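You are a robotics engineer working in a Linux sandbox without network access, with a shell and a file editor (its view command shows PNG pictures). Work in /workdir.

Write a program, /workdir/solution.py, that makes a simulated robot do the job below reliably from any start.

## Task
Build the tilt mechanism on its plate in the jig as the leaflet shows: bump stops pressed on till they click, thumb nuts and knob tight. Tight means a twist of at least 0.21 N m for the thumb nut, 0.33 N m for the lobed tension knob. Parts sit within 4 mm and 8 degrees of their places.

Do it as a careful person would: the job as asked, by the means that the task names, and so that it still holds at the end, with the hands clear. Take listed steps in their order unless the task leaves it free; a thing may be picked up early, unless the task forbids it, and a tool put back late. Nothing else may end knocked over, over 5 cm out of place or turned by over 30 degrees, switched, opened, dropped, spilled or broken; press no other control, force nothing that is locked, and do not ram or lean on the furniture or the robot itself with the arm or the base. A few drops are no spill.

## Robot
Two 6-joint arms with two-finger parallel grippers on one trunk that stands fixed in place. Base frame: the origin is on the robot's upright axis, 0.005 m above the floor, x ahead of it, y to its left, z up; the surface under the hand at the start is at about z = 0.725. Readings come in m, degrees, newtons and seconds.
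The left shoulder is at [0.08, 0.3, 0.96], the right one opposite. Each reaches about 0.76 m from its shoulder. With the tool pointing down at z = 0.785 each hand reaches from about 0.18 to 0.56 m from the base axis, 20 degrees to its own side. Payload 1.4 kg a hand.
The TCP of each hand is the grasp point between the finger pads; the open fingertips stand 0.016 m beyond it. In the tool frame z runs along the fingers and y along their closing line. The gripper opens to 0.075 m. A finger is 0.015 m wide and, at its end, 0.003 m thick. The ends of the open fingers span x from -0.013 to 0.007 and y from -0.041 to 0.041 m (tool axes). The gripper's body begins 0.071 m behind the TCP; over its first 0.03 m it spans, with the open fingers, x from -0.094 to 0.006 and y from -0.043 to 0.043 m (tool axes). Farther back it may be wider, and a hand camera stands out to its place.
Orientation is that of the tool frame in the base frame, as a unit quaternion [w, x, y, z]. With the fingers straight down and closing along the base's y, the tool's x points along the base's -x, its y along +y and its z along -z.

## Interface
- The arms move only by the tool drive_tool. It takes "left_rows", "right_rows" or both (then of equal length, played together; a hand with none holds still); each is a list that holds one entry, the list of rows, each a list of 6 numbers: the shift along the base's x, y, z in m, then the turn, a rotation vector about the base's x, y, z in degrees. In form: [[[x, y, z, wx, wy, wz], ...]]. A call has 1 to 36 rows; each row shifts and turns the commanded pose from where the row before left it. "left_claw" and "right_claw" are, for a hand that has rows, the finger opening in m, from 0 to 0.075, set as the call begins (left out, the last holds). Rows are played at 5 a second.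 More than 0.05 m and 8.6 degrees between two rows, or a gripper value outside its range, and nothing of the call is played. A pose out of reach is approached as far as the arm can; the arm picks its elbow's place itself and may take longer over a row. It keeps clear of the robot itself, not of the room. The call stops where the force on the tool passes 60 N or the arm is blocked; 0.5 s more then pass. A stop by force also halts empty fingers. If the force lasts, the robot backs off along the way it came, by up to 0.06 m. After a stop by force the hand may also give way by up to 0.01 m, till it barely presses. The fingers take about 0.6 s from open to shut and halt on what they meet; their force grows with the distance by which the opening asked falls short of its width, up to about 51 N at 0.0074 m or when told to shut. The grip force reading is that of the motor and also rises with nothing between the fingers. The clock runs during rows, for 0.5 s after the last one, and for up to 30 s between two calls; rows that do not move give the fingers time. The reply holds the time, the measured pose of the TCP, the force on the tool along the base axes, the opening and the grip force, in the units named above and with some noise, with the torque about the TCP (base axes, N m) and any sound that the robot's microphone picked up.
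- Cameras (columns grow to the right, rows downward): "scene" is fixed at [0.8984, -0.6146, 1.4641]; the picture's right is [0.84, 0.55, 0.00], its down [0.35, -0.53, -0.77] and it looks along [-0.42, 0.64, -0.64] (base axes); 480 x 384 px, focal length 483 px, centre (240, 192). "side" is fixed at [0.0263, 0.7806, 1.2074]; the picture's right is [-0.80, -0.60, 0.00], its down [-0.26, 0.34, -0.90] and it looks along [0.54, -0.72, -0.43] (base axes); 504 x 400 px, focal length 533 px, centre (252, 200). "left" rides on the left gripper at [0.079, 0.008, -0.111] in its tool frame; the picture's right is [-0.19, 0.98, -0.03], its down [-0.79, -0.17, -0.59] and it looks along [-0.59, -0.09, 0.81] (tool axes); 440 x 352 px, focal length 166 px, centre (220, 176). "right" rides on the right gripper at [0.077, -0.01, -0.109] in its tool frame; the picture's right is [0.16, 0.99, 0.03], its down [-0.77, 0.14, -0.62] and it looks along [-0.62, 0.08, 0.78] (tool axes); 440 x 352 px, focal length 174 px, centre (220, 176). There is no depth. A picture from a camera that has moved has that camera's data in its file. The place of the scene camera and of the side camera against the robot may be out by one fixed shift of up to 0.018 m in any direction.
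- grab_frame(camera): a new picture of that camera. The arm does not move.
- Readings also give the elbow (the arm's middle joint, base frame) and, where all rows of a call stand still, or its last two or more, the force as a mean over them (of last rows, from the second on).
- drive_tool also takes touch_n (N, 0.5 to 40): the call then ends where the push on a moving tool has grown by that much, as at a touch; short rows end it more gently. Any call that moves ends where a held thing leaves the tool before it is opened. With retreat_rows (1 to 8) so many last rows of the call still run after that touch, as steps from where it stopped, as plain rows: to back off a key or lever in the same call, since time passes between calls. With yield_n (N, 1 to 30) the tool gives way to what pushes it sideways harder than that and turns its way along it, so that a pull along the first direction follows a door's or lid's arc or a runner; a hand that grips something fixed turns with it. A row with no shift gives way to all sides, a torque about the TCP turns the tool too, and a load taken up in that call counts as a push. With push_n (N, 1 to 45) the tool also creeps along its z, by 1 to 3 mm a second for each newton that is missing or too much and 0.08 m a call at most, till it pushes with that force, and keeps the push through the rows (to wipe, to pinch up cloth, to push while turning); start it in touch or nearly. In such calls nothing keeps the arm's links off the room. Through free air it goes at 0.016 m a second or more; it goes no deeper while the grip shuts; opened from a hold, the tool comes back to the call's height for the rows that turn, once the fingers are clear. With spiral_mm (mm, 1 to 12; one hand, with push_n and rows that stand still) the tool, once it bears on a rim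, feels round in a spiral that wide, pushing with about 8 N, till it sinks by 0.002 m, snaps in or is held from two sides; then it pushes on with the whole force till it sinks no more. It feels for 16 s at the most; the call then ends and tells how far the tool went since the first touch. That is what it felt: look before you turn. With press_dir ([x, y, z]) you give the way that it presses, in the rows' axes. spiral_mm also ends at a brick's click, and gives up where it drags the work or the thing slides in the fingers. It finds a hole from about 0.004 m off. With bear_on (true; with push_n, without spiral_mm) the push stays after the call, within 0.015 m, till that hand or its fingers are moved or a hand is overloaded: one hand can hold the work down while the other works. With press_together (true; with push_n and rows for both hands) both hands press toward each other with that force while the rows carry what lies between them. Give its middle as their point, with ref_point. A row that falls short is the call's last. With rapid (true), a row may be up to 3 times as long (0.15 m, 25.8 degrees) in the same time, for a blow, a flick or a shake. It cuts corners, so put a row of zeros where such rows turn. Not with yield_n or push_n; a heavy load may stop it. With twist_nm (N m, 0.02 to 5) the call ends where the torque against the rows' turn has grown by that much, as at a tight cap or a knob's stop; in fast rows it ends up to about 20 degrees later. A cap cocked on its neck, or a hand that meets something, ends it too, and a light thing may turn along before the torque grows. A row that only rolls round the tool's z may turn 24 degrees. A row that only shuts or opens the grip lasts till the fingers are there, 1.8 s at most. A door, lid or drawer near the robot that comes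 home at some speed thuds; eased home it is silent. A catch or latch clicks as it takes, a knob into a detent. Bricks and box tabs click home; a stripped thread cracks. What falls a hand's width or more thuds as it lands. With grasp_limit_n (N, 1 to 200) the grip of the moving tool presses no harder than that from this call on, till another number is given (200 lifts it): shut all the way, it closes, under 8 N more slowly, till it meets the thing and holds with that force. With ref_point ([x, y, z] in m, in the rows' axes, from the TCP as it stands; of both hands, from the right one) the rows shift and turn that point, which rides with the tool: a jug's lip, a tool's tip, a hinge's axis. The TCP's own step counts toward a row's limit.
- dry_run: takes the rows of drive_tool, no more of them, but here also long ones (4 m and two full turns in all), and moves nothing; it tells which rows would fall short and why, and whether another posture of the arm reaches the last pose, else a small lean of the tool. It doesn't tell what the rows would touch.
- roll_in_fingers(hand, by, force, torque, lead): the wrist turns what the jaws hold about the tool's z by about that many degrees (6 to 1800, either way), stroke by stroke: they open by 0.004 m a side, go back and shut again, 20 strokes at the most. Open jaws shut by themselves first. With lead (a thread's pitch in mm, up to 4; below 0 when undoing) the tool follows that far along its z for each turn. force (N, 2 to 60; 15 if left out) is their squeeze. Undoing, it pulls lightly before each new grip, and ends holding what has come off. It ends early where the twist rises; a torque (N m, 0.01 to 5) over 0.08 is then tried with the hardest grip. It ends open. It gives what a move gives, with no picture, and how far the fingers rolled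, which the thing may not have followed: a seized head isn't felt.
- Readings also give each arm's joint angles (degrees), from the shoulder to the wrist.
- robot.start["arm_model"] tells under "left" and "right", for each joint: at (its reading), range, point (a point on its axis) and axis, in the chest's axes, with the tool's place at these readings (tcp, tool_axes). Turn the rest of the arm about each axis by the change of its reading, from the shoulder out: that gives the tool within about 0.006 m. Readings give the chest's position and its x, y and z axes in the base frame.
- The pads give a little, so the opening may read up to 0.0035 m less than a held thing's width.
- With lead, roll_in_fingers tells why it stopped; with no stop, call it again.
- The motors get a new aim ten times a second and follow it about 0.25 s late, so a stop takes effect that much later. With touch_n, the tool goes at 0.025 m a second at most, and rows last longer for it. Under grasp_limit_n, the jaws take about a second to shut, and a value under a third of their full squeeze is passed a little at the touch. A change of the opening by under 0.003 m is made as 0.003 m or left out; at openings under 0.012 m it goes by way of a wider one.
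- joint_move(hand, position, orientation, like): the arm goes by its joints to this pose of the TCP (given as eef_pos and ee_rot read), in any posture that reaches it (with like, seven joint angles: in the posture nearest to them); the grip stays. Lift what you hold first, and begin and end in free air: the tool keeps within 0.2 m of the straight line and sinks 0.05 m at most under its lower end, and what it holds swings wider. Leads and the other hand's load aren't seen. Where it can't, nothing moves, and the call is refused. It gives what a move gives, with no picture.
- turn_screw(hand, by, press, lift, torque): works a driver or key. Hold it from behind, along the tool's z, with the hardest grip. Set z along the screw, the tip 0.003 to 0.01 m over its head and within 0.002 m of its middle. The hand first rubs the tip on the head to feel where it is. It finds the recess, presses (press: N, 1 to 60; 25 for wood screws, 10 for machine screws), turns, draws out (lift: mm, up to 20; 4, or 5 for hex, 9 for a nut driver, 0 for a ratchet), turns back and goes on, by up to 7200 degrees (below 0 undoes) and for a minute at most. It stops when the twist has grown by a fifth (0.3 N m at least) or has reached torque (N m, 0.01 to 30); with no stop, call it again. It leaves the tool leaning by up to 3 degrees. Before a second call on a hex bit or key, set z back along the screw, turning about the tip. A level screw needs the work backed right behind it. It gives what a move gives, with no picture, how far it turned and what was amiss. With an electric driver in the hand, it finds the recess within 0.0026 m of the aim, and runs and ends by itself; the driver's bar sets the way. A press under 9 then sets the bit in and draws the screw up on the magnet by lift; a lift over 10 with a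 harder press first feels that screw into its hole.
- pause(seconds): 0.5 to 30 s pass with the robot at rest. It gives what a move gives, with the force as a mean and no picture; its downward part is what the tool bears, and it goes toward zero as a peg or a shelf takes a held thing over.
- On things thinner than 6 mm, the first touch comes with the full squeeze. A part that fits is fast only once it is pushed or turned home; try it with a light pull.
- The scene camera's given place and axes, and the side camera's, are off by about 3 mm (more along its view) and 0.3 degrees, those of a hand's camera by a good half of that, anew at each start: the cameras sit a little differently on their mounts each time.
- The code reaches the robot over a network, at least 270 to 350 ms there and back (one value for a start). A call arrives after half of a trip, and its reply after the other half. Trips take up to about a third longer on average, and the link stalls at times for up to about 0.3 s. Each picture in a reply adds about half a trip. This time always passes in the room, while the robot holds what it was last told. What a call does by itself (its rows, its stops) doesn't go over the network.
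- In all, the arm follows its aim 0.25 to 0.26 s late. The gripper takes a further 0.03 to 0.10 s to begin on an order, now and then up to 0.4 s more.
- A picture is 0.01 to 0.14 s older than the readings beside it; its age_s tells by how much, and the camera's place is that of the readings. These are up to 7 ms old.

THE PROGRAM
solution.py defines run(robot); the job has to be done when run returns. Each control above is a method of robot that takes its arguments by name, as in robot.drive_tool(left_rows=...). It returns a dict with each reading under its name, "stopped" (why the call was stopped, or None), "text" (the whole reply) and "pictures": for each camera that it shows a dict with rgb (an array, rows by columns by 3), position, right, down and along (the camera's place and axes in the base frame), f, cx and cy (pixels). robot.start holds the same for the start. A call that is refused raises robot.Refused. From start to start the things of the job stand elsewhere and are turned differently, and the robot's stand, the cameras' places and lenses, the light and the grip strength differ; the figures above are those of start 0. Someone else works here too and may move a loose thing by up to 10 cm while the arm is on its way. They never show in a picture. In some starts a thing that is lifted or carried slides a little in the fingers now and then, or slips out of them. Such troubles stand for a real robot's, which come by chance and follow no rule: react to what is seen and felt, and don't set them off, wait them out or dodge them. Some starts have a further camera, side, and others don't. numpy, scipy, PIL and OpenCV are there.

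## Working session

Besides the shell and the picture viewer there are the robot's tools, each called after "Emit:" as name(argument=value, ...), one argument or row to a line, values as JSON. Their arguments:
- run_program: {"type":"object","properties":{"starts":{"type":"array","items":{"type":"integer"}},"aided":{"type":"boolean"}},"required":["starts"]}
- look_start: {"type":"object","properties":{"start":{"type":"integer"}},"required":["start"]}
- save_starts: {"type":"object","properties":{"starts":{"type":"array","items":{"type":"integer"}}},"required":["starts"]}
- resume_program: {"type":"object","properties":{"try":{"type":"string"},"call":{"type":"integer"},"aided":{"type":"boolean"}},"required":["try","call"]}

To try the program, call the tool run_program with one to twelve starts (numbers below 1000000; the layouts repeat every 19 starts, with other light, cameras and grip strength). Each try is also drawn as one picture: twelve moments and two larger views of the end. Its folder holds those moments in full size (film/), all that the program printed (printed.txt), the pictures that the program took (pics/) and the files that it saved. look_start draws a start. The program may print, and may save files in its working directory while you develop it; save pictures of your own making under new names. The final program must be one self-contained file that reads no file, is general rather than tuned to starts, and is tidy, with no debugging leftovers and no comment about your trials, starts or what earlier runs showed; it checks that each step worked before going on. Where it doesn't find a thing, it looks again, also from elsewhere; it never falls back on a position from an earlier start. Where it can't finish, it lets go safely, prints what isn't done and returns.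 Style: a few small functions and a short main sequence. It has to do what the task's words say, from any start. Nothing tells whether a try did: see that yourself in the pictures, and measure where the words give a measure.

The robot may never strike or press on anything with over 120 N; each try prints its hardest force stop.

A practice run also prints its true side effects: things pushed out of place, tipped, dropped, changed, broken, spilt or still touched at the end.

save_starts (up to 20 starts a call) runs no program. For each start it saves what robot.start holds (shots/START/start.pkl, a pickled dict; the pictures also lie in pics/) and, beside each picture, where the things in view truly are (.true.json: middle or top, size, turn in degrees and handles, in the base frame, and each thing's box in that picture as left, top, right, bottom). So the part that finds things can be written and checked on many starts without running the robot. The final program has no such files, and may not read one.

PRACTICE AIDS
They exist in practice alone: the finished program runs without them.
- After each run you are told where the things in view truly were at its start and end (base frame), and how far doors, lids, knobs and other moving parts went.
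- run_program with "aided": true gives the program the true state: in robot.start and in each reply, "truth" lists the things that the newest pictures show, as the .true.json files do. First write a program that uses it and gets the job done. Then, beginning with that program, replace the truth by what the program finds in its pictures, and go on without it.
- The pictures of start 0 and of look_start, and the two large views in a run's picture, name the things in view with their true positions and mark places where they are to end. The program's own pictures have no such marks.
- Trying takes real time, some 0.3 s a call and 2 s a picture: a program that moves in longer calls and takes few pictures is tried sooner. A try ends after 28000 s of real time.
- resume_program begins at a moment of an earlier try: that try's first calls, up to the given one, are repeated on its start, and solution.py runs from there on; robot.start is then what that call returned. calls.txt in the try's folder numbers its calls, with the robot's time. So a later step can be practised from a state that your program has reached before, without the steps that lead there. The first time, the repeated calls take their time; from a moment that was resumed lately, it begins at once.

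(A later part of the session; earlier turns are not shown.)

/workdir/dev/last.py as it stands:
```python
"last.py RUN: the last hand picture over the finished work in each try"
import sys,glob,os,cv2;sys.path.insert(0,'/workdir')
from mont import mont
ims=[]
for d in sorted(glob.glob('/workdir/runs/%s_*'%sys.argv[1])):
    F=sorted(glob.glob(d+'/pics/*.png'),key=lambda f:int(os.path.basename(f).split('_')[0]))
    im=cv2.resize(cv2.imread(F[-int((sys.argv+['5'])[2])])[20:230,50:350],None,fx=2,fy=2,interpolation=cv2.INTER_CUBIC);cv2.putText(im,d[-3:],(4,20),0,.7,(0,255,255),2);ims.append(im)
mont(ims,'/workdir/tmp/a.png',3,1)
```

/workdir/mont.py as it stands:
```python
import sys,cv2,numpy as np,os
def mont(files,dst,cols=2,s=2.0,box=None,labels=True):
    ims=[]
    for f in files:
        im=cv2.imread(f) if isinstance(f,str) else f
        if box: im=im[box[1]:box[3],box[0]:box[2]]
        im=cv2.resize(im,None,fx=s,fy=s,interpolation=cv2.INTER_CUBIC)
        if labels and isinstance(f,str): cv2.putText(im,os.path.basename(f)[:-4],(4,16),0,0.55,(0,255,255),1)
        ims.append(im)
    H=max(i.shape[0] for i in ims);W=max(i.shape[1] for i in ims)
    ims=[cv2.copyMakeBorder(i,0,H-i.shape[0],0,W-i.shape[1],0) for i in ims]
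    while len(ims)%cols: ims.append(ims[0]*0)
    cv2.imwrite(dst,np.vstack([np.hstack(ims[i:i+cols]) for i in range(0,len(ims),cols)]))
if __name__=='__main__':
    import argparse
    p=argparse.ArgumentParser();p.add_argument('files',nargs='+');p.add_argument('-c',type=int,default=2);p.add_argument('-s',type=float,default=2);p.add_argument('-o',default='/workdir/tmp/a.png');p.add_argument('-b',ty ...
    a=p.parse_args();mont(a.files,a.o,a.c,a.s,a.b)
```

```bash
cd /workdir && cat src/c_view.py src/f_hand.py
```

```text
from b_belief import *
# ---------------------------------------------------------------- pictures and the jig in them

PLATE_TOP, TABLE = 4, -12
BOARD = np.array([(180., -400), (180, 400), (-120, 400), (-120, -400)])
PLATE = np.array([(85., -120), (85, -92), (56, -60), (56, 20), (85, 46.3), (85, 120)])
PLATE = np.r_[PLATE, PLATE[::-1] * [-1, 1]]
PLATE_EDGES = {1: (.08, .92), 2: (.04, .96), 3: (.08, .92), 4: (.04, .36), 5: (.06, .18), 11: (.06, .18)}


def camera_pose(picture):
    pose = shift(1000 * np.array(picture["position"]))
    axes = np.array([picture["right"], picture["down"], picture["along"]]).T
    pose[:3, :3] = Rotation.from_matrix(axes).as_matrix()
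    return pose


class View:
    """A picture with its camera's pose in the jig's frame; free marks what the hand doesn't hide."""

    def __init__(self, picture, pose):
        self.pixels = np.array(picture["rgb"], np.uint8)
        self.focal, self.centre = picture["f"], np.array([picture["cx"], picture["cy"]]) - 0.5
        self.pose = pose
        self.free = np.pad(np.ones(np.subtract(self.pixels.shape[:2], 4), np.uint8), 2)

    @property
    def rgb(self):
        return np.float32(self.pixels)

    def depth(self, points):
        return (points - place_of(self.pose)) @ self.pose[:3, 2]

    def project(self, points):
        local = (points - place_of(self.pose)) @ self.pose[:3, :3]
        return self.focal * local[..., :2] / np.maximum(local[..., 2:], 1) + self.centre

    def without(self, solids):
        """The same view, but blind where these solids are."""
        view = copy(self)
        view.free = self.free.copy()
        for corners in (solid.reshape(-1, 3) for solid in solids if self.depth(solid).max() > 10):
            hull = cv2.convexHull(self.project(corners).clip(-4000, 4000).round().astype(np.int32))
            cv2.fillConvexPoly(view.free, hull, 0)
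            cv2.polylines(view.free, [hull], True, 0, 3)
        return view

    def shows(self, pixels):
        return sample(self.free, pixels, cv2.INTER_NEAREST) > 0

    def across(self, points, outward, along):
        """The unit normals in the picture of edges that run through these points."""
        pixels = self.project(points)
        normals = unit(self.project(points + along) - pixels)[..., ::-1] * [1, -1]
        return normals * np.sign(np.sum((self.project(points + outward) - pixels) * normals, -1))[..., None]

    def slopes(self, points, normals):
        """How many pixels each edge moves along its normal for a mm that its point moves."""
        local = (points - place_of(self.pose)) @ self.pose[:3, :3]
        back = -np.sum(normals * local[:, :2], 1) / local[:, 2]
        return (np.c_[normals, back] * self.focal / local[:, 2:]) @ self.pose[:3, :3].T


def sample(image, pixels, method=cv2.INTER_LINEAR):
    """The image's values at an array of pixel places."""
    flat = np.asarray(pixels, np.float32).reshape(-1, 2).clip(-4000, 4000)
    grid = np.resize(flat, (len(flat) // 256 + 1, 256, 2))
    values = cv2.remap(image, grid, None, method, borderMode=cv2.BORDER_REPLICATE)
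    return values.reshape((-1,) + image.shape[2:])[:len(flat)].reshape(pixels.shape[:-1] + image.shape[2:])


def woodness(rgb):
    red, blue = rgb[..., 0], rgb[..., 2]
    return np.clip(5 * (red - blue) / (red + blue + 40), 0, 1)


def edge_profiles(image, pixels, normals, reach):
    """Offsets along the normals, and the height of the image's step at each of them."""
    pitch, blur = (0.5, 0.8) if reach < 6 else (1.0, 2.5)
    offsets = np.arange(-reach - 3 * blur, reach + 3 * blur + 0.01, pitch)
    line = pixels[:, None] + normals[:, None] * offsets[:, None]
    aside = (normals[:, ::-1] * [1, -1])[:, None]
    values = sum(sample(image, line + k * aside, cv2.INTER_CUBIC) for k in (-1, 0, 1)) / 3
    return offsets, gaussian_filter1d(values, blur / pitch, axis=1, order=1) * 2.5 * blur / pitch


def strongest(offsets, steps, reach):
    """The offset and height of each profile's best step; the height is 0 where it has no peak."""
    best = np.where(np.abs(offsets) <= reach, steps * (1 - 0.3 * (offsets / reach) ** 2), -np.inf).argmax(1)
    before, peak, after = (steps[np.arange(len(best)), best + k] for k in (-1, 0, 1))
    between = np.clip(0.5 * (before - after) / np.minimum(before - 2 * peak + after, -1e-9), -1, 1)
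    return offsets[best] + between * (offsets[1] - offsets[0]), peak * (peak >= np.maximum(before, after))


def jig_outline():
    """Points on the plate's and the board's outline: place, direction, and the height of the edge's foot."""
    pieces = [(BOARD[i], BOARD[(i + 1) % 4], (.01, .99), 0, -10.6, 8) for i in range(4)]
    for i, span in PLATE_EDGES.items():
        a, b = PLATE[i], PLATE[(i + 1) % 12]
        pieces += [(a, b, span, PLATE_TOP, 0, 3), (b * [-1, 1], a * [-1, 1], 1 - np.array(span), PLATE_TOP, 0, 3)]
    rows = [[*(a + t * (b - a)), top, *unit(b - a), 0, foot] for a, b, span, top, foot, gap in pieces
            for t in np.linspace(*span, int(norm(b - a) * abs(span[1] - span[0]) / gap) + 1)]
    return np.split(np.array(rows), [3, 6], axis=1)


JIG_OUTLINE = jig_outline()


def jig_edges(view, reach):
    """The outline's points that show as edges: the points, the pixels found and their normals."""
    points, along, foot = JIG_OUTLINE
    outward, on_plate = np.cross(along, Z), points[:, 2] > 0
    facing = np.sum((place_of(view.pose) - points) * outward, 1) > 0
    points = np.where(facing[:, None], np.c_[points[:, :2], foot], points)
    pixels, normals = view.project(points), view.across(points, outward, along)
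    keep = view.shows(pixels) & (view.depth(points) > 30)
    points, pixels, normals, on_plate = points[keep], pixels[keep], normals[keep], on_plate[keep]
    if len(points) < 10:
        return points, pixels, normals
    red, _, blue = cv2.split(view.rgb)
    layers = np.dstack([red / 100, (blue - red) / 50]) if reach < 6 else woodness(view.rgb)[..., None] * np.float32([1, -1])
    offsets, steps = edge_profiles(layers, pixels, normals, reach)
    offsets, heights = strongest(offsets, np.where(on_plate[:, None], steps[..., 0], steps[..., 1]), reach)
    good = heights > 0.25
    return points[good], (pixels + normals * (offsets + 0.18)[:, None])[good], normals[good]


def track_jig(view, cover):
    """Move the view's pose till the jig's outline lies on its edges.

    Returns the picture's information on that pose and how many points agree.
    """
    expected, weight, agree = view.pose, np.zeros((6, 6)), 0
    doubt = np.sqrt(np.trace(cover[:3, :3]) + 9 * np.trace(cover[3:, 3:]))
    for reach in [r for r in (40, 30, 20, 12, 8) if r < 4 * doubt] + [5, 3, 2.5]:
        points, found, normals = jig_edges(view, reach)
        if len(points) < 10:
            return np.zeros((6, 6)), 0
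        spread = max(reach / 6, 0.4)
        for _ in range(4):
            miss = np.sum((view.project(points) - found) * normals, 1)
            slopes = view.slopes(points, normals)
            slopes = np.c_[-slopes, np.radians(np.cross(slopes, points - place_of(view.pose)))]
            trust = 0.5 / (spread ** 2 + miss ** 2)
            weight = slopes.T @ (slopes * trust[:, None])
            pull = slopes.T @ (trust * miss) + inv(cover) @ step_between(expected, view.pose)
            view.pose = stepped(view.pose, -np.linalg.solve(weight + inv(cover), pull))
        agree = np.sum(np.abs(miss) < 0.7)
    return weight, agree


def plan_points(xs, ys, height):
    """A level grid of points: rows run along x, columns along y."""
    return np.stack(np.broadcast_arrays(xs[:, None], ys[None, :], float(height)), -1)


def search_jig(view, reach):
    """Where the jig's pattern of wood fits best, as a pose in the frame that the view now has."""
    xs, ys = np.arange(-200 - reach, 261 + reach, 4.), np.arange(-480 - reach, 481 + reach, 4.)
    points = plan_points(xs, ys, 0)
    pixels = view.project(points)
    wood = (sample(woodness(view.rgb), pixels) - 0.4) * (view.shows(pixels) & (view.depth(points) > 30))
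    fits = []
    for heading in np.arange(-24, 25, 2.):
        pattern = np.full((116, 241), -0.5, np.float32)
        for outline, value in ((BOARD, 1), (PLATE, -3)):
            corners = (outline @ turn(Z, heading)[:2, :2].T + [200, 480]) / 4
            cv2.fillPoly(pattern, [corners[:, ::-1].round().astype(np.int32)], value)
        _, score, _, (column, row) = cv2.minMaxLoc(cv2.matchTemplate(np.float32(wood), pattern, cv2.TM_CCORR))
        fits.append((score, 4 * row - reach, 4 * column - reach, heading))
    _, x, y, heading = max(fits)
    return shift([x, y, 0]) @ turn(Z, heading)
from e_parts import *
# ---------------------------------------------------------------- the hands

FADING = list(np.linspace(1, 0, 7))
LIGHT = 2.5
ROSETTE = np.array([np.sin(5 * angle) * np.r_[np.cos(angle), np.sin(angle), 0] for angle in np.arange(1, 30) * np.pi / 30])
MOST_DROOP = np.array([0.5, 3, 2.5, 3, 2.5, 1])


def finger_solids(outline, gap):
    """A piece of both fingers, from its corners' x and z in the tool's frame and the thickness there."""
    x, z, thickness = np.array(outline, float).T
    finger = np.array([np.c_[x, 0 * x + gap / 2, z], np.c_[x, thickness + gap / 2, z]])
    return [finger, (finger * [1, -1, 1])[::-1]]


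def fingers_shown(gap):
    """The fingers' ends as the hand's camera sees them, then their roots."""
    return (finger_solids([(6, -25, 10.3), (-35.6, -25, 10.3), (-6.7, 15, 2.4), (6, 15, 2.4)], gap + 0.7)
            + finger_solids([(6, -70, 32), (-100, -70, 26), (-100, -52, 26), (-40, -22, 10), (6, -22, 10)], gap))


def skin(solid, pitch):
    """Points all over a solid with four corners to a ring."""
    counts = [int(norm(np.diff(solid.reshape(2, 4, 3)[:, [0, 1, 3, 2]].reshape(2, 2, 2, 3), axis=k), axis=-1).max() / pitch) + 2
              for k in range(3)]
    shares = np.stack(np.meshgrid(*[np.linspace(0, 1, count) for count in counts]), -1).reshape(-1, 3)
    a, b, c = shares[((shares == 0) | (shares == 1)).any(1)].T
    return np.einsum("in,jn,ijk->nk", [1 - a, a], [(1 - b) * (1 - c), (1 - b) * c, b * c, b * (1 - c)], solid)


def hand_points(gap, mount):
    """Points on the fingertips, and on the rest of the gripper and its camera, in the tool's frame."""
    tips = finger_solids([(6, -8, 7.5), (-29, -8, 7.5), (-6.5, 16, 3), (6, 16, 3)], gap)
    rest = (finger_solids([(6, -25, 11), (-45, -25, 11), (-29, -8, 7.5), (6, -8, 7.5)], gap)
            + finger_solids([(6, -62, 24), (-70, -44, 16), (-45, -25, 11), (6, -25, 11)], gap)
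            + finger_solids([(-60, -66, 16), (-97, -66, 16), (-97, -54, 16), (-70, -44, 16)], gap)
            + [block((-94, 6), (-44, 44), (-76, -70)), block((0, 75), (-9, 9), (-113, -106)), block((-76, -12), (-32, 32), (-200, -76)),
               carry(mount, block((-12, 12), (-12, 12), (-12, 12)))])
    return np.concatenate([skin(s, 4) for s in tips]), np.concatenate([skin(s, 8 if s[..., 2].min() > -150 else 25) for s in rest])


def tremble(levels):
    """Leads for the joints that swing to and fro from row to row."""
    return np.outer(np.multiply(levels, (-1.0) ** np.arange(len(levels))), STICTION)


class Hand:
    """One arm with its gripper and camera; it takes and gives poses in the jig's frame.

    The aim is the reading that is wanted, the order what the motors are told so that the soft joints get there.
    """

    def __init__(self, robot, belief, side):
        self.robot, self.belief, self.side = robot, belief, side
        self.reading = None
        self.take(robot.start)
        self.aim = self.order = self.reading
        self.droop, self.droop_doubt, self.heard = np.zeros(6), 1, ""
        self.mount = inv(self.reading) @ camera_pose(robot.start["pictures"][side])
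        self.part, self.hold, self.white, self.parked, self.outlines = None, None, None, False, {}

    def take(self, reply):
        before, self.reply = self.reading, reply
        w, x, y, z = self.read("ee_rot")
        self.reading = shift(1000 * self.read("eef_pos"))
        self.reading[:3, :3] = Rotation.from_quat([x, y, z, w]).as_matrix()
        if before is not None:
            self.belief.moved(self.side, joint_angles(self.side, self.reading) - joint_angles(self.side, before))

    def read(self, name):
        return np.array(self.reply[f"{self.side}_{name}"])

    @property
    def pose(self):
        return self.belief.tool(self.side, self.reading)

    @property
    def shoulder(self):
        return place_of(self.belief.to_jig(shift(SHOULDER[self.side])))

    @property
    def gap(self):
        return 1000 * self.read("gripper_width") / self.belief.size

    def angles(self, poses):
        """The joint angles that reach these poses, near enough for planning."""
        return joint_angles(self.side, self.belief.to_base(poses)) - self.belief.errors(self.side)[1]

    def slack(self, poses):
        """How many degrees the joint that is nearest its limit has left."""
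        angles = self.angles(poses)
        return np.minimum(angles - JOINT_LOW, JOINT_HIGH - angles).min(-1)

    def points(self, gap):
        gap = round(gap * self.belief.size)
        if gap not in self.outlines:
            self.outlines[gap] = hand_points(gap, self.mount)
        return [points / self.belief.size for points in self.outlines[gap]]

    def path(self, poses, speed):
        """The aims, row by row, that lead to these poses one after the other."""
        path = [self.aim]
        for pose in poses:
            path += paced(line(self.side, path[-1], self.belief.reading(self.side, pose)), speed)
        return path[1:] or path

    def rows_to(self, angles):
        """Take the order on to these joint angles; returns the rows for that, no finer than the robot takes them."""
        step = step_between(self.order, link_poses(self.side, angles)[-1])
        pieces = int(max(norm(step[:3]) / 49, norm(step[3:]) / 8.5)) + 1
        move, swing = (step[:3] / pieces).round(1), (step[3:] / pieces).round(2)
        self.order = stepped(self.order, pieces * np.r_[move, swing])
        return [np.r_[move / 1000, swing].tolist()] * pieces

    def follow(self, path, lead=0, gap=None, **options):
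        """Play a path of aims, with the joints led on by so much more; tells whether it got through."""
        if gap is not None:
            options[f"{self.side}_claw"] = float(np.clip(gap * self.belief.size / 1000, 0, 0.075))
        angles = joint_angles(self.side, np.array(path))
        self.droop_doubt = min(self.droop_doubt + 0.03 + np.ptp(angles, axis=0).max() / 60, 2)
        self.aim, rows = path[-1], sum(map(self.rows_to, np.clip(angles + self.droop + lead, JOINT_LOW, JOINT_HIGH)), [])
        for first in range(0, len(rows), 36):
            options[f"{self.side}_rows"] = [rows[first:first + 36]]
            self.take(self.robot.drive_tool(**options))
            self.heard += str(self.reply.get("heard") or "")
            if self.reply["stopped"] or "out of reach" in self.reply["text"]:
                self.aim = self.order = self.reading
                return False
        return True

    def go(self, *poses, speed=200, rest=0, gap=None):
        """Aim at these poses one after the other; the soft arm presses lightly on what holds it back."""
        path = self.path(poses, speed)
        return self.follow(path + path[-1:] * rest, gap=gap)

    def glide(self, path, gap=None):
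        """Follow a path through free air, shake the joints loose at its end, and learn how far they droop."""
        through = self.follow(path + path[-1:] * 6, tremble([0] * (len(path) - 1) + FADING), gap)
        gain = self.droop_doubt = self.droop_doubt / (1 + self.droop_doubt)
        miss = joint_angles(self.side, self.aim) - joint_angles(self.side, self.reading)
        self.droop = np.clip(self.droop + gain * miss, -MOST_DROOP, MOST_DROOP)
        return through

    def move(self, *poses, speed=80, gap=None):
        return self.glide(self.path(poses, speed), gap)

    def home_in(self, goal, within=1.0, tries=3):
        """Move to a pose again and again till the arm comes to rest close to it."""
        for _ in range(tries):
            self.move(goal)
            miss = norm(step_between(self.pose, goal) * [1, 1, 0.6, 0.4, 0.4, 0.4])
            if miss < within:
                break
            self.droop_doubt += miss > 2.5

    def land(self, pose, speed=12):
        """Go slowly toward a pose, trembling so that no joint sticks."""
        path = self.path([pose], speed)
        return self.follow(path + path[-1:] * 3, tremble([0.8] * len(path) + FADING[2::2]))

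    def bearing(self, path, forces, direction=-Z):
        """The leads for the joints that make the tool press with these forces along a path."""
        return np.reshape(forces, (-1, 1)) * [pressing(self.side, row, direction) for row in joint_angles(self.side, np.array(path))]

    def press(self, force, radius=0, shake=1.0):
        """Bear down lightly, rub to and fro over the aim if a radius is given, and press for a moment; the light push stays on."""
        rub = list(shift(radius * ROSETTE) @ self.aim) if radius else []
        ramp = list(np.linspace(LIGHT, force, int(force / 4) + 1))
        forces = [LIGHT] * len(rub) + ramp + [force] * 3 + ramp[::-1]
        path = rub + [self.aim] * (len(forces) - len(rub))
        return self.follow(path, self.bearing(path, forces) + tremble([shake] * (len(path) - 1) + [0]))

    def find_fingers(self, picture, mount):
        shape = Shape(fingers_shown(self.gap * self.belief.size)[:2])
        shape.sharp[:], shape.length[shape.points[:, 2] < -20] = False, 0
        view = View(picture, scaled(self.belief.seat(self.side, mount), self.belief.size))
        pose, weight, agree = fit_shape(shape, np.eye(4), [view], np.diag([3, 3, 3, .01, .01, .01]) ** 2, (6, 4, 3, 2, 1.5))
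        if agree > 0.6:
            self.belief.learn_seat(self.side, mount, place_of(pose), weight[:3, :3] / 4)

    def look(self, clutter, vague=0):
        return self.study(self.robot.grab_frame(camera=self.side)["pictures"][self.side], clutter, vague)

    def look_back(self, view, clutter, vague):
        """Study an earlier view once more."""
        now = self.reply
        self.take(view.reply)
        view = self.study(view.picture, clutter, vague)
        self.take(now)
        return view

    def study(self, picture, clutter, vague):
        """Learn from the open fingers in a picture, and from the jig where the clutter leaves it free.

        The camera's pose that is found is trusted no further than to about vague mm.
        """
        belief, mount = self.belief, inv(self.reading) @ camera_pose(picture)
        if self.gap > 65 and not vague:
            self.find_fingers(picture, mount)
        pose, slope = belief.expect(self.side, self.reading, mount)
        fingers = [carry(self.pose, solid / belief.size) for solid in fingers_shown(self.gap * belief.size)]
        view = View(picture, pose).without(fingers)
        seen, cover = view.without(clutter), slope @ belief.cover @ slope.T
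        weight, view.agree = track_jig(seen, cover + slope[:, :4] @ np.diag([4, 4, 0, 0.3]) @ slope[:, :4].T)
        weight = weight @ inv(np.eye(6) + np.diag(vague * np.repeat([1, 0.2], 3)) ** 2 @ weight)
        miss = view.miss = step_between(pose, seen.pose)
        if view.agree >= 25:
            if miss @ inv(np.eye(6) + weight @ cover) @ weight @ miss > 40:
                belief.doubt_jig(norm(miss[:2]))
            belief.learn(self.side, self.reading, mount, seen.pose, weight)
        view.hand, view.reply, view.picture, view.pose = self, self.reply, picture, self.pose @ belief.seat(self.side, mount)
        return view
```

```bash
cd /workdir; cat tmp/p1.py; echo ------; cat tmp/p2.py; cat dev/ed.py; ls dev
```

```text
import sys;sys.path.insert(0,'/workdir/dev')
from data import *
from types import SimpleNamespace as NS
def loadv(i):
    V={v.n:v for v in pickle.load(open('/workdir/tmp/r%d.pkl'%i,'rb'))}
    for v in V.values(): v.hand=NS(white=v.white)
    return V
if __name__=='__main__':
  V=loadv(123);ims=[];dx=np.arange(-14,15,2.)
  print(dx)
  for n in(535,538,543,740,742,745,551,578,751,761,773,784):
    v=V[n];P=HOMES[PIN] if n in(535,538,543,740,742,745) else SEATS[4].pose
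    s,p=locate(Part(PIN,P),v);print(n,place_of(v.tool).round(),round(s,2),place_of(p-P).round(1),(100*edge_scores(PIN.shape,P[None],np.outer(dx,X),[v])[0]).round().astype(int))
    ims.append(label(crop(v,place_of(P),55,3,marks=[(PIN.shape.edges(P[None],v)[1],(255,255,0)),(PIN.shape.edges(p[None],v)[1],(0,0,255))]),n))
  mont(ims,'/workdir/tmp/a.png',4,1)
------
import sys;sys.path.insert(0,'/workdir/tmp')
from p1 import *
from j_work import *
V=loadv(123);ims=[]
for x0,ns in((-3.7,(535,538,543,546,551,578,605,620,646,680,724,732)),(9,(742,745,748,751))):
    p=settle(PIN,shift(x0*X)@HOMES[PIN],[V[ns[0]],V[ns[1]]])[1];print('settled',place_of(p-HOMES[PIN]))
    h=NS(gap=8,part=Part(PIN,p),hold=inv(V[ns[2]].tool)@p)
    for n in ns[2:]:
        v=V[n];h.pose=v.tool;feel_hold(NS(look=lambda h:v),h,n!=ns[2]);q=h.pose@h.hold
        print(n,v.agree,'hold',place_of(h.hold).round(1),'pitch %.0f'%np.degrees(np.arcsin(h.hold[2,0])),'pin',place_of(q).round(1),'%.2f'%edge_scores(PIN.shape,q[None],np.zeros((1,3)),[v])[0,0])
        ims.append(label(crop(v,carry(v.tool,PAD),55,3,marks=[(PIN.shape.edges(q[None],v)[1],(255,255,0))]),n))
mont(ims,'/workdir/tmp/a.png',4,1)
def path(f): return '/workdir/'+(f if '.' in f else 'src/%s.py'%f)
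def sub(f,a,b,cnt=1):
    f=path(f);s=open(f).read();assert a in s,(f,a);open(f,'w').write(s.replace(a,b,cnt))
def between(f,a,b,new):
    f=path(f);s=open(f).read();i=s.index(a);j=s.index(b,i) if b else len(s);open(f,'w').write(s[:i]+new+s[j:])
__pycache__
ba.py
build.py
ck.py
cr
cu.py
data.py
dry.py
ed.py
exp.py
fe.py
fs.py
harness.py
inst.py
ja
kin.py
last.py
lg
lint.py
main_011.py
main_012.py
main_013.py
main_015.py
main_016.py
main_017.py
main_020.py
main_025.py
main_029.py
main_031.py
main_032.py
off.py
om.py
pk
pm
pp
replay.py
rig0.py
rp.py
sm
su.py
tw
util.py
```

```bash
cd /workdir && python3 dev/last.py 033 && cp tmp/a.png tmp/end033.png && python3 tmp/p1.py && cat dev/data.py dev/fe.py | head -120
```

```text
[-14. -12. -10.  -8.  -6.  -4.  -2.   0.   2.   4.   6.   8.  10.  12.  14.]
535 [-46. 296.  67.] 0.43 [-3.7 -0.4 -0.1] [12 18 20 23 26 38 25 43 24 30 18 18 16 14 13]
538 [-49. 295.  35.] 0.47 [ 0.1 -0.1 -0.1] [13 18 22 25 22 45 25 47 21 29 27 15 19 15 11]
543 [-49. 296.  28.] 0.37 [ 0.  -0.8 -0.1] [  6   5  12  13  15  35  24  34  10  22   6  -3 -10  -9  -9]
740 [-44. 297.  66.] 0.42 [ 5.6 -1.  -0.1] [ 6 12 10 12 18 22 23 27 35 20 31 19 18 14 14]
742 [-39. 293.  60.] 0.47 [ 4.4 -0.8 -0.5] [ 7  9 13 11 13 20 20 30 35 39 38 23 20 13 16]
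745 [-35. 294.  27.] 0.52 [ 4.2 -0.7 -0. ] [ 6  9 15 10 17 19 20 37 31 45 38 23 18 14  8]
551 [-9.  8. 42.] 0.39 [ 5.9 -2.1  0.4] [ 2  1 -3 12  4 19 14 20 25 11 26 15  2 16 -7]
578 [-8.  6. 42.] 0.38 [ 6.  -3.7  0.3] [ 1  3  3 13 12 14 20 12 22 15 14 11  1  7 -2]
751 [-10.   6.  50.] 0.25 [ 0.2  9.2 -0.1] [-2  8 13  1  9 11 11 14 20 15  8 11  9  0  4]
761 [-9.  3. 63.] 0.4 [ 2.5 -1.1 -0.1] [14 15 18 14 30 21 19 27 31 23 27 23 20 18 12]
773 [ 3. 35. 46.] 0.42 [-5.6  1.   0.8] [37 25 24 12 33  5 15  8 18 11  7  8  5  8  2]
784 [-0. 33. 61.] 0.33 [-1.1  1.6 -0.3] [31 24 20 11 30  1 12  6 17 10  9  4  8  7  8]
import os;os.environ['OMP_NUM_THREADS']=os.environ['OPENBLAS_NUM_THREADS']='1'
import sys,glob,pickle;sys.path[:0]=['/workdir/src','/workdir/dev','/workdir']
from h_find import *
from harness import load_calls
from mont import mont
import util
np.set_printoptions(precision=2,suppress=True,linewidth=200)
KINDS=EASIEST_FIRST;BYNAME={k.name:k for k in KINDS};COUNT={k:sum(s.kind is k for s in SEATS) for k in KINDS}
def load_views(run,want=lambda d:True):
    out=[];f=open(run+'/views.pkl','rb')
    while True:
        try: d=pickle.load(f)
        except EOFError: return out
        if not want(d): continue
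        p=d.pop('pic');v=View(dict(p,rgb=cv2.imdecode(p['rgb'],1)),d['pose']);v.truth=None;v.__dict__.update(d);s=d['jig'][4]
        out.append(v.without([carry(d['tool'],so/s) for so in fingers_shown(d['gap']*s)]))
def things(views):
    "distinct true things seen in these views, latest first"
    out=[]
    for v in views[::-1]:
        for t in v.truth or []:
            if not any(t['name']==o['name'] and norm(np.subtract(t['centre'],o['centre']))<.012 for o in out): out.append(t)
    return out
LEVER_MID=np.array([29,353.3,19.5])
def true_frame(T,s):
    N={t['name']:t for t in T};lv=N['height lever rod'];c=1e3*np.array(lv['centre']);yaw=(lv['yaw']+90+90)%180-90
    if 'thrust disc' in N:
        y=heading_of(c-1e3*np.array(N['thrust disc']['centre']))-heading_of(LEVER_MID-[92,-235,0])
        if abs(y-yaw)<1.2: yaw=y
    return shift(c)@turn(Z,yaw)@shift(-LEVER_MID*s)
def true_parts(views):
    T=things(views);s=views[-1].jig[4];J=true_frame(T,s)
    return [dict(t,mid=carry(inv(J),1e3*np.array(t['centre']))/s,yawj=t['yaw']-turn_of(J)[2]) for t in T]
def crop(v,p,half=30,K=4,flip=True,marks=()):
    c=v.project(np.asarray(p,float));M=np.float32([[K,0,(half-c[0])*K],[0,K,(half-c[1])*K]])
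    im=cv2.warpAffine(np.uint8(v.rgb[...,::-1]),M,(2*half*K,)*2,flags=cv2.INTER_CUBIC)
    for pts,col in marks:
        for q in (v.project(pts)-c+half)*K: cv2.circle(im,tuple((q*8).round().astype(int)),4,col,-1,cv2.LINE_AA,3)
    return im[::-1,::-1].copy() if flip else im
def label(im,t): cv2.putText(im,str(t),(2,11),0,.4,(0,0,0),3);cv2.putText(im,str(t),(2,11),0,.4,(0,255,255));return im
def balance(V):
    for side in('left','right'):
        P=plan_points(np.arange(-230,-150,10.),np.arange(-400,400,10.),TABLE).reshape(-1,3)
        w=np.median(np.concatenate([sample(v.rgb,v.project(P))[v.shows(v.project(P))&(v.depth(P)>30)] for v in V if v.side==side]),0)
        for v in V:
            if v.side==side: v.hand=type('H',(),dict(white=w))
    return V
STARTS=[0,3,4,5,7,8,9,10,13,14,16,18]
"finder evaluation on saved surveys: fe.py RUNGLOB"
import sys;sys.path.insert(0,'/workdir/dev')
from data import *
import h_find,i_bench,time
from multiprocessing import Pool
def surveys(run):
    V=load_views(run,lambda d:d['tag'].endswith('survey'));S=[]
    for v in V:
        if not S or v.n-S[-1][-1].n>6 or len(S[-1])>=2*len(i_bench.STATIONS): S.append([])
        S[-1].append(v)
    balance(S[0])
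    for v in V: v.hand=[w for w in S[0] if w.side==v.side][0].hand
    return S
def bench_for(V,first):
    B=object.__new__(i_bench.Bench);B.belief=Belief();B.parts=[];B.ghosts=[];B.belief.mean[:5]=first[-1].jig;B.home=B.belief.to_base(np.eye(4));B.belief.mean[:5]=V[-1].jig
    for n,p,f in getattr(V[-1],'parts',[]):
        if f: q=Part(BYNAME[n],p);q.fitted=True;B.parts.append(q)
    return B
def one(run):
    S=surveys(run);out=[]
    for V in S[:int(os.environ.get('N',2))]:
        B=bench_for(V,S[0]);T=true_parts(V) if V[0].truth else None;weak=[]
        def confirms(p): weak.append(p);return False
        B.confirms=confirms;t=time.process_time();B.search(V);o=[]
        for k in KINDS:
            got=[p for p in B.parts if p.kind is k and not p.fitted];tr=[x for x in T or [] if x['name']==k.name]
            ok=lambda p:'' if not T else '+' if any(norm(p.middle-x['mid'])<(14 if k in(LEVER,COVER) else 9) for x in tr) else '-' if len(tr)==COUNT[k] else '?'
            w=['%d%s%st%d'%(100*p.score,ok(p),str(p.middle[:2].round().astype(int).tolist()).replace(' ',''),tilt_of(p.pose)) for p in weak if p.kind is k]
            if B.missing(k) or '-' in map(ok,got) or os.environ.get('ALL'): o.append(k.name.split()[-1]+':'+','.join('%d%s'%(100*p.score,ok(p).strip('+')) for p in got)+('|%d:'%B.missing(k)+' '.join(w))*(B.missing(k)>0))
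            o+=['MISS %s%s t%d'%(k.name,x['mid'].round(),x['tilt']) for x in tr if not any(norm(p.middle-x['mid'])<(14 if k in(LEVER,COVER) else 9) for p in B.parts+weak if p.kind is k)]
        out.append('%s@%d %ds '%(run[5:],V[-1].n,time.process_time()-t)+'; '.join(o))
        pickle.dump([[(p.kind.name,p.pose,p.score) for p in L] for L in(B.parts,weak)],open(run+'/fe_%d.pkl'%V[-1].n,'wb'))
    return out
if __name__=='__main__':
    for out in Pool(2).imap(one,sorted(r for g in sys.argv[1:] for r in glob.glob('runs/'+g))): print('\n'.join(out))
```

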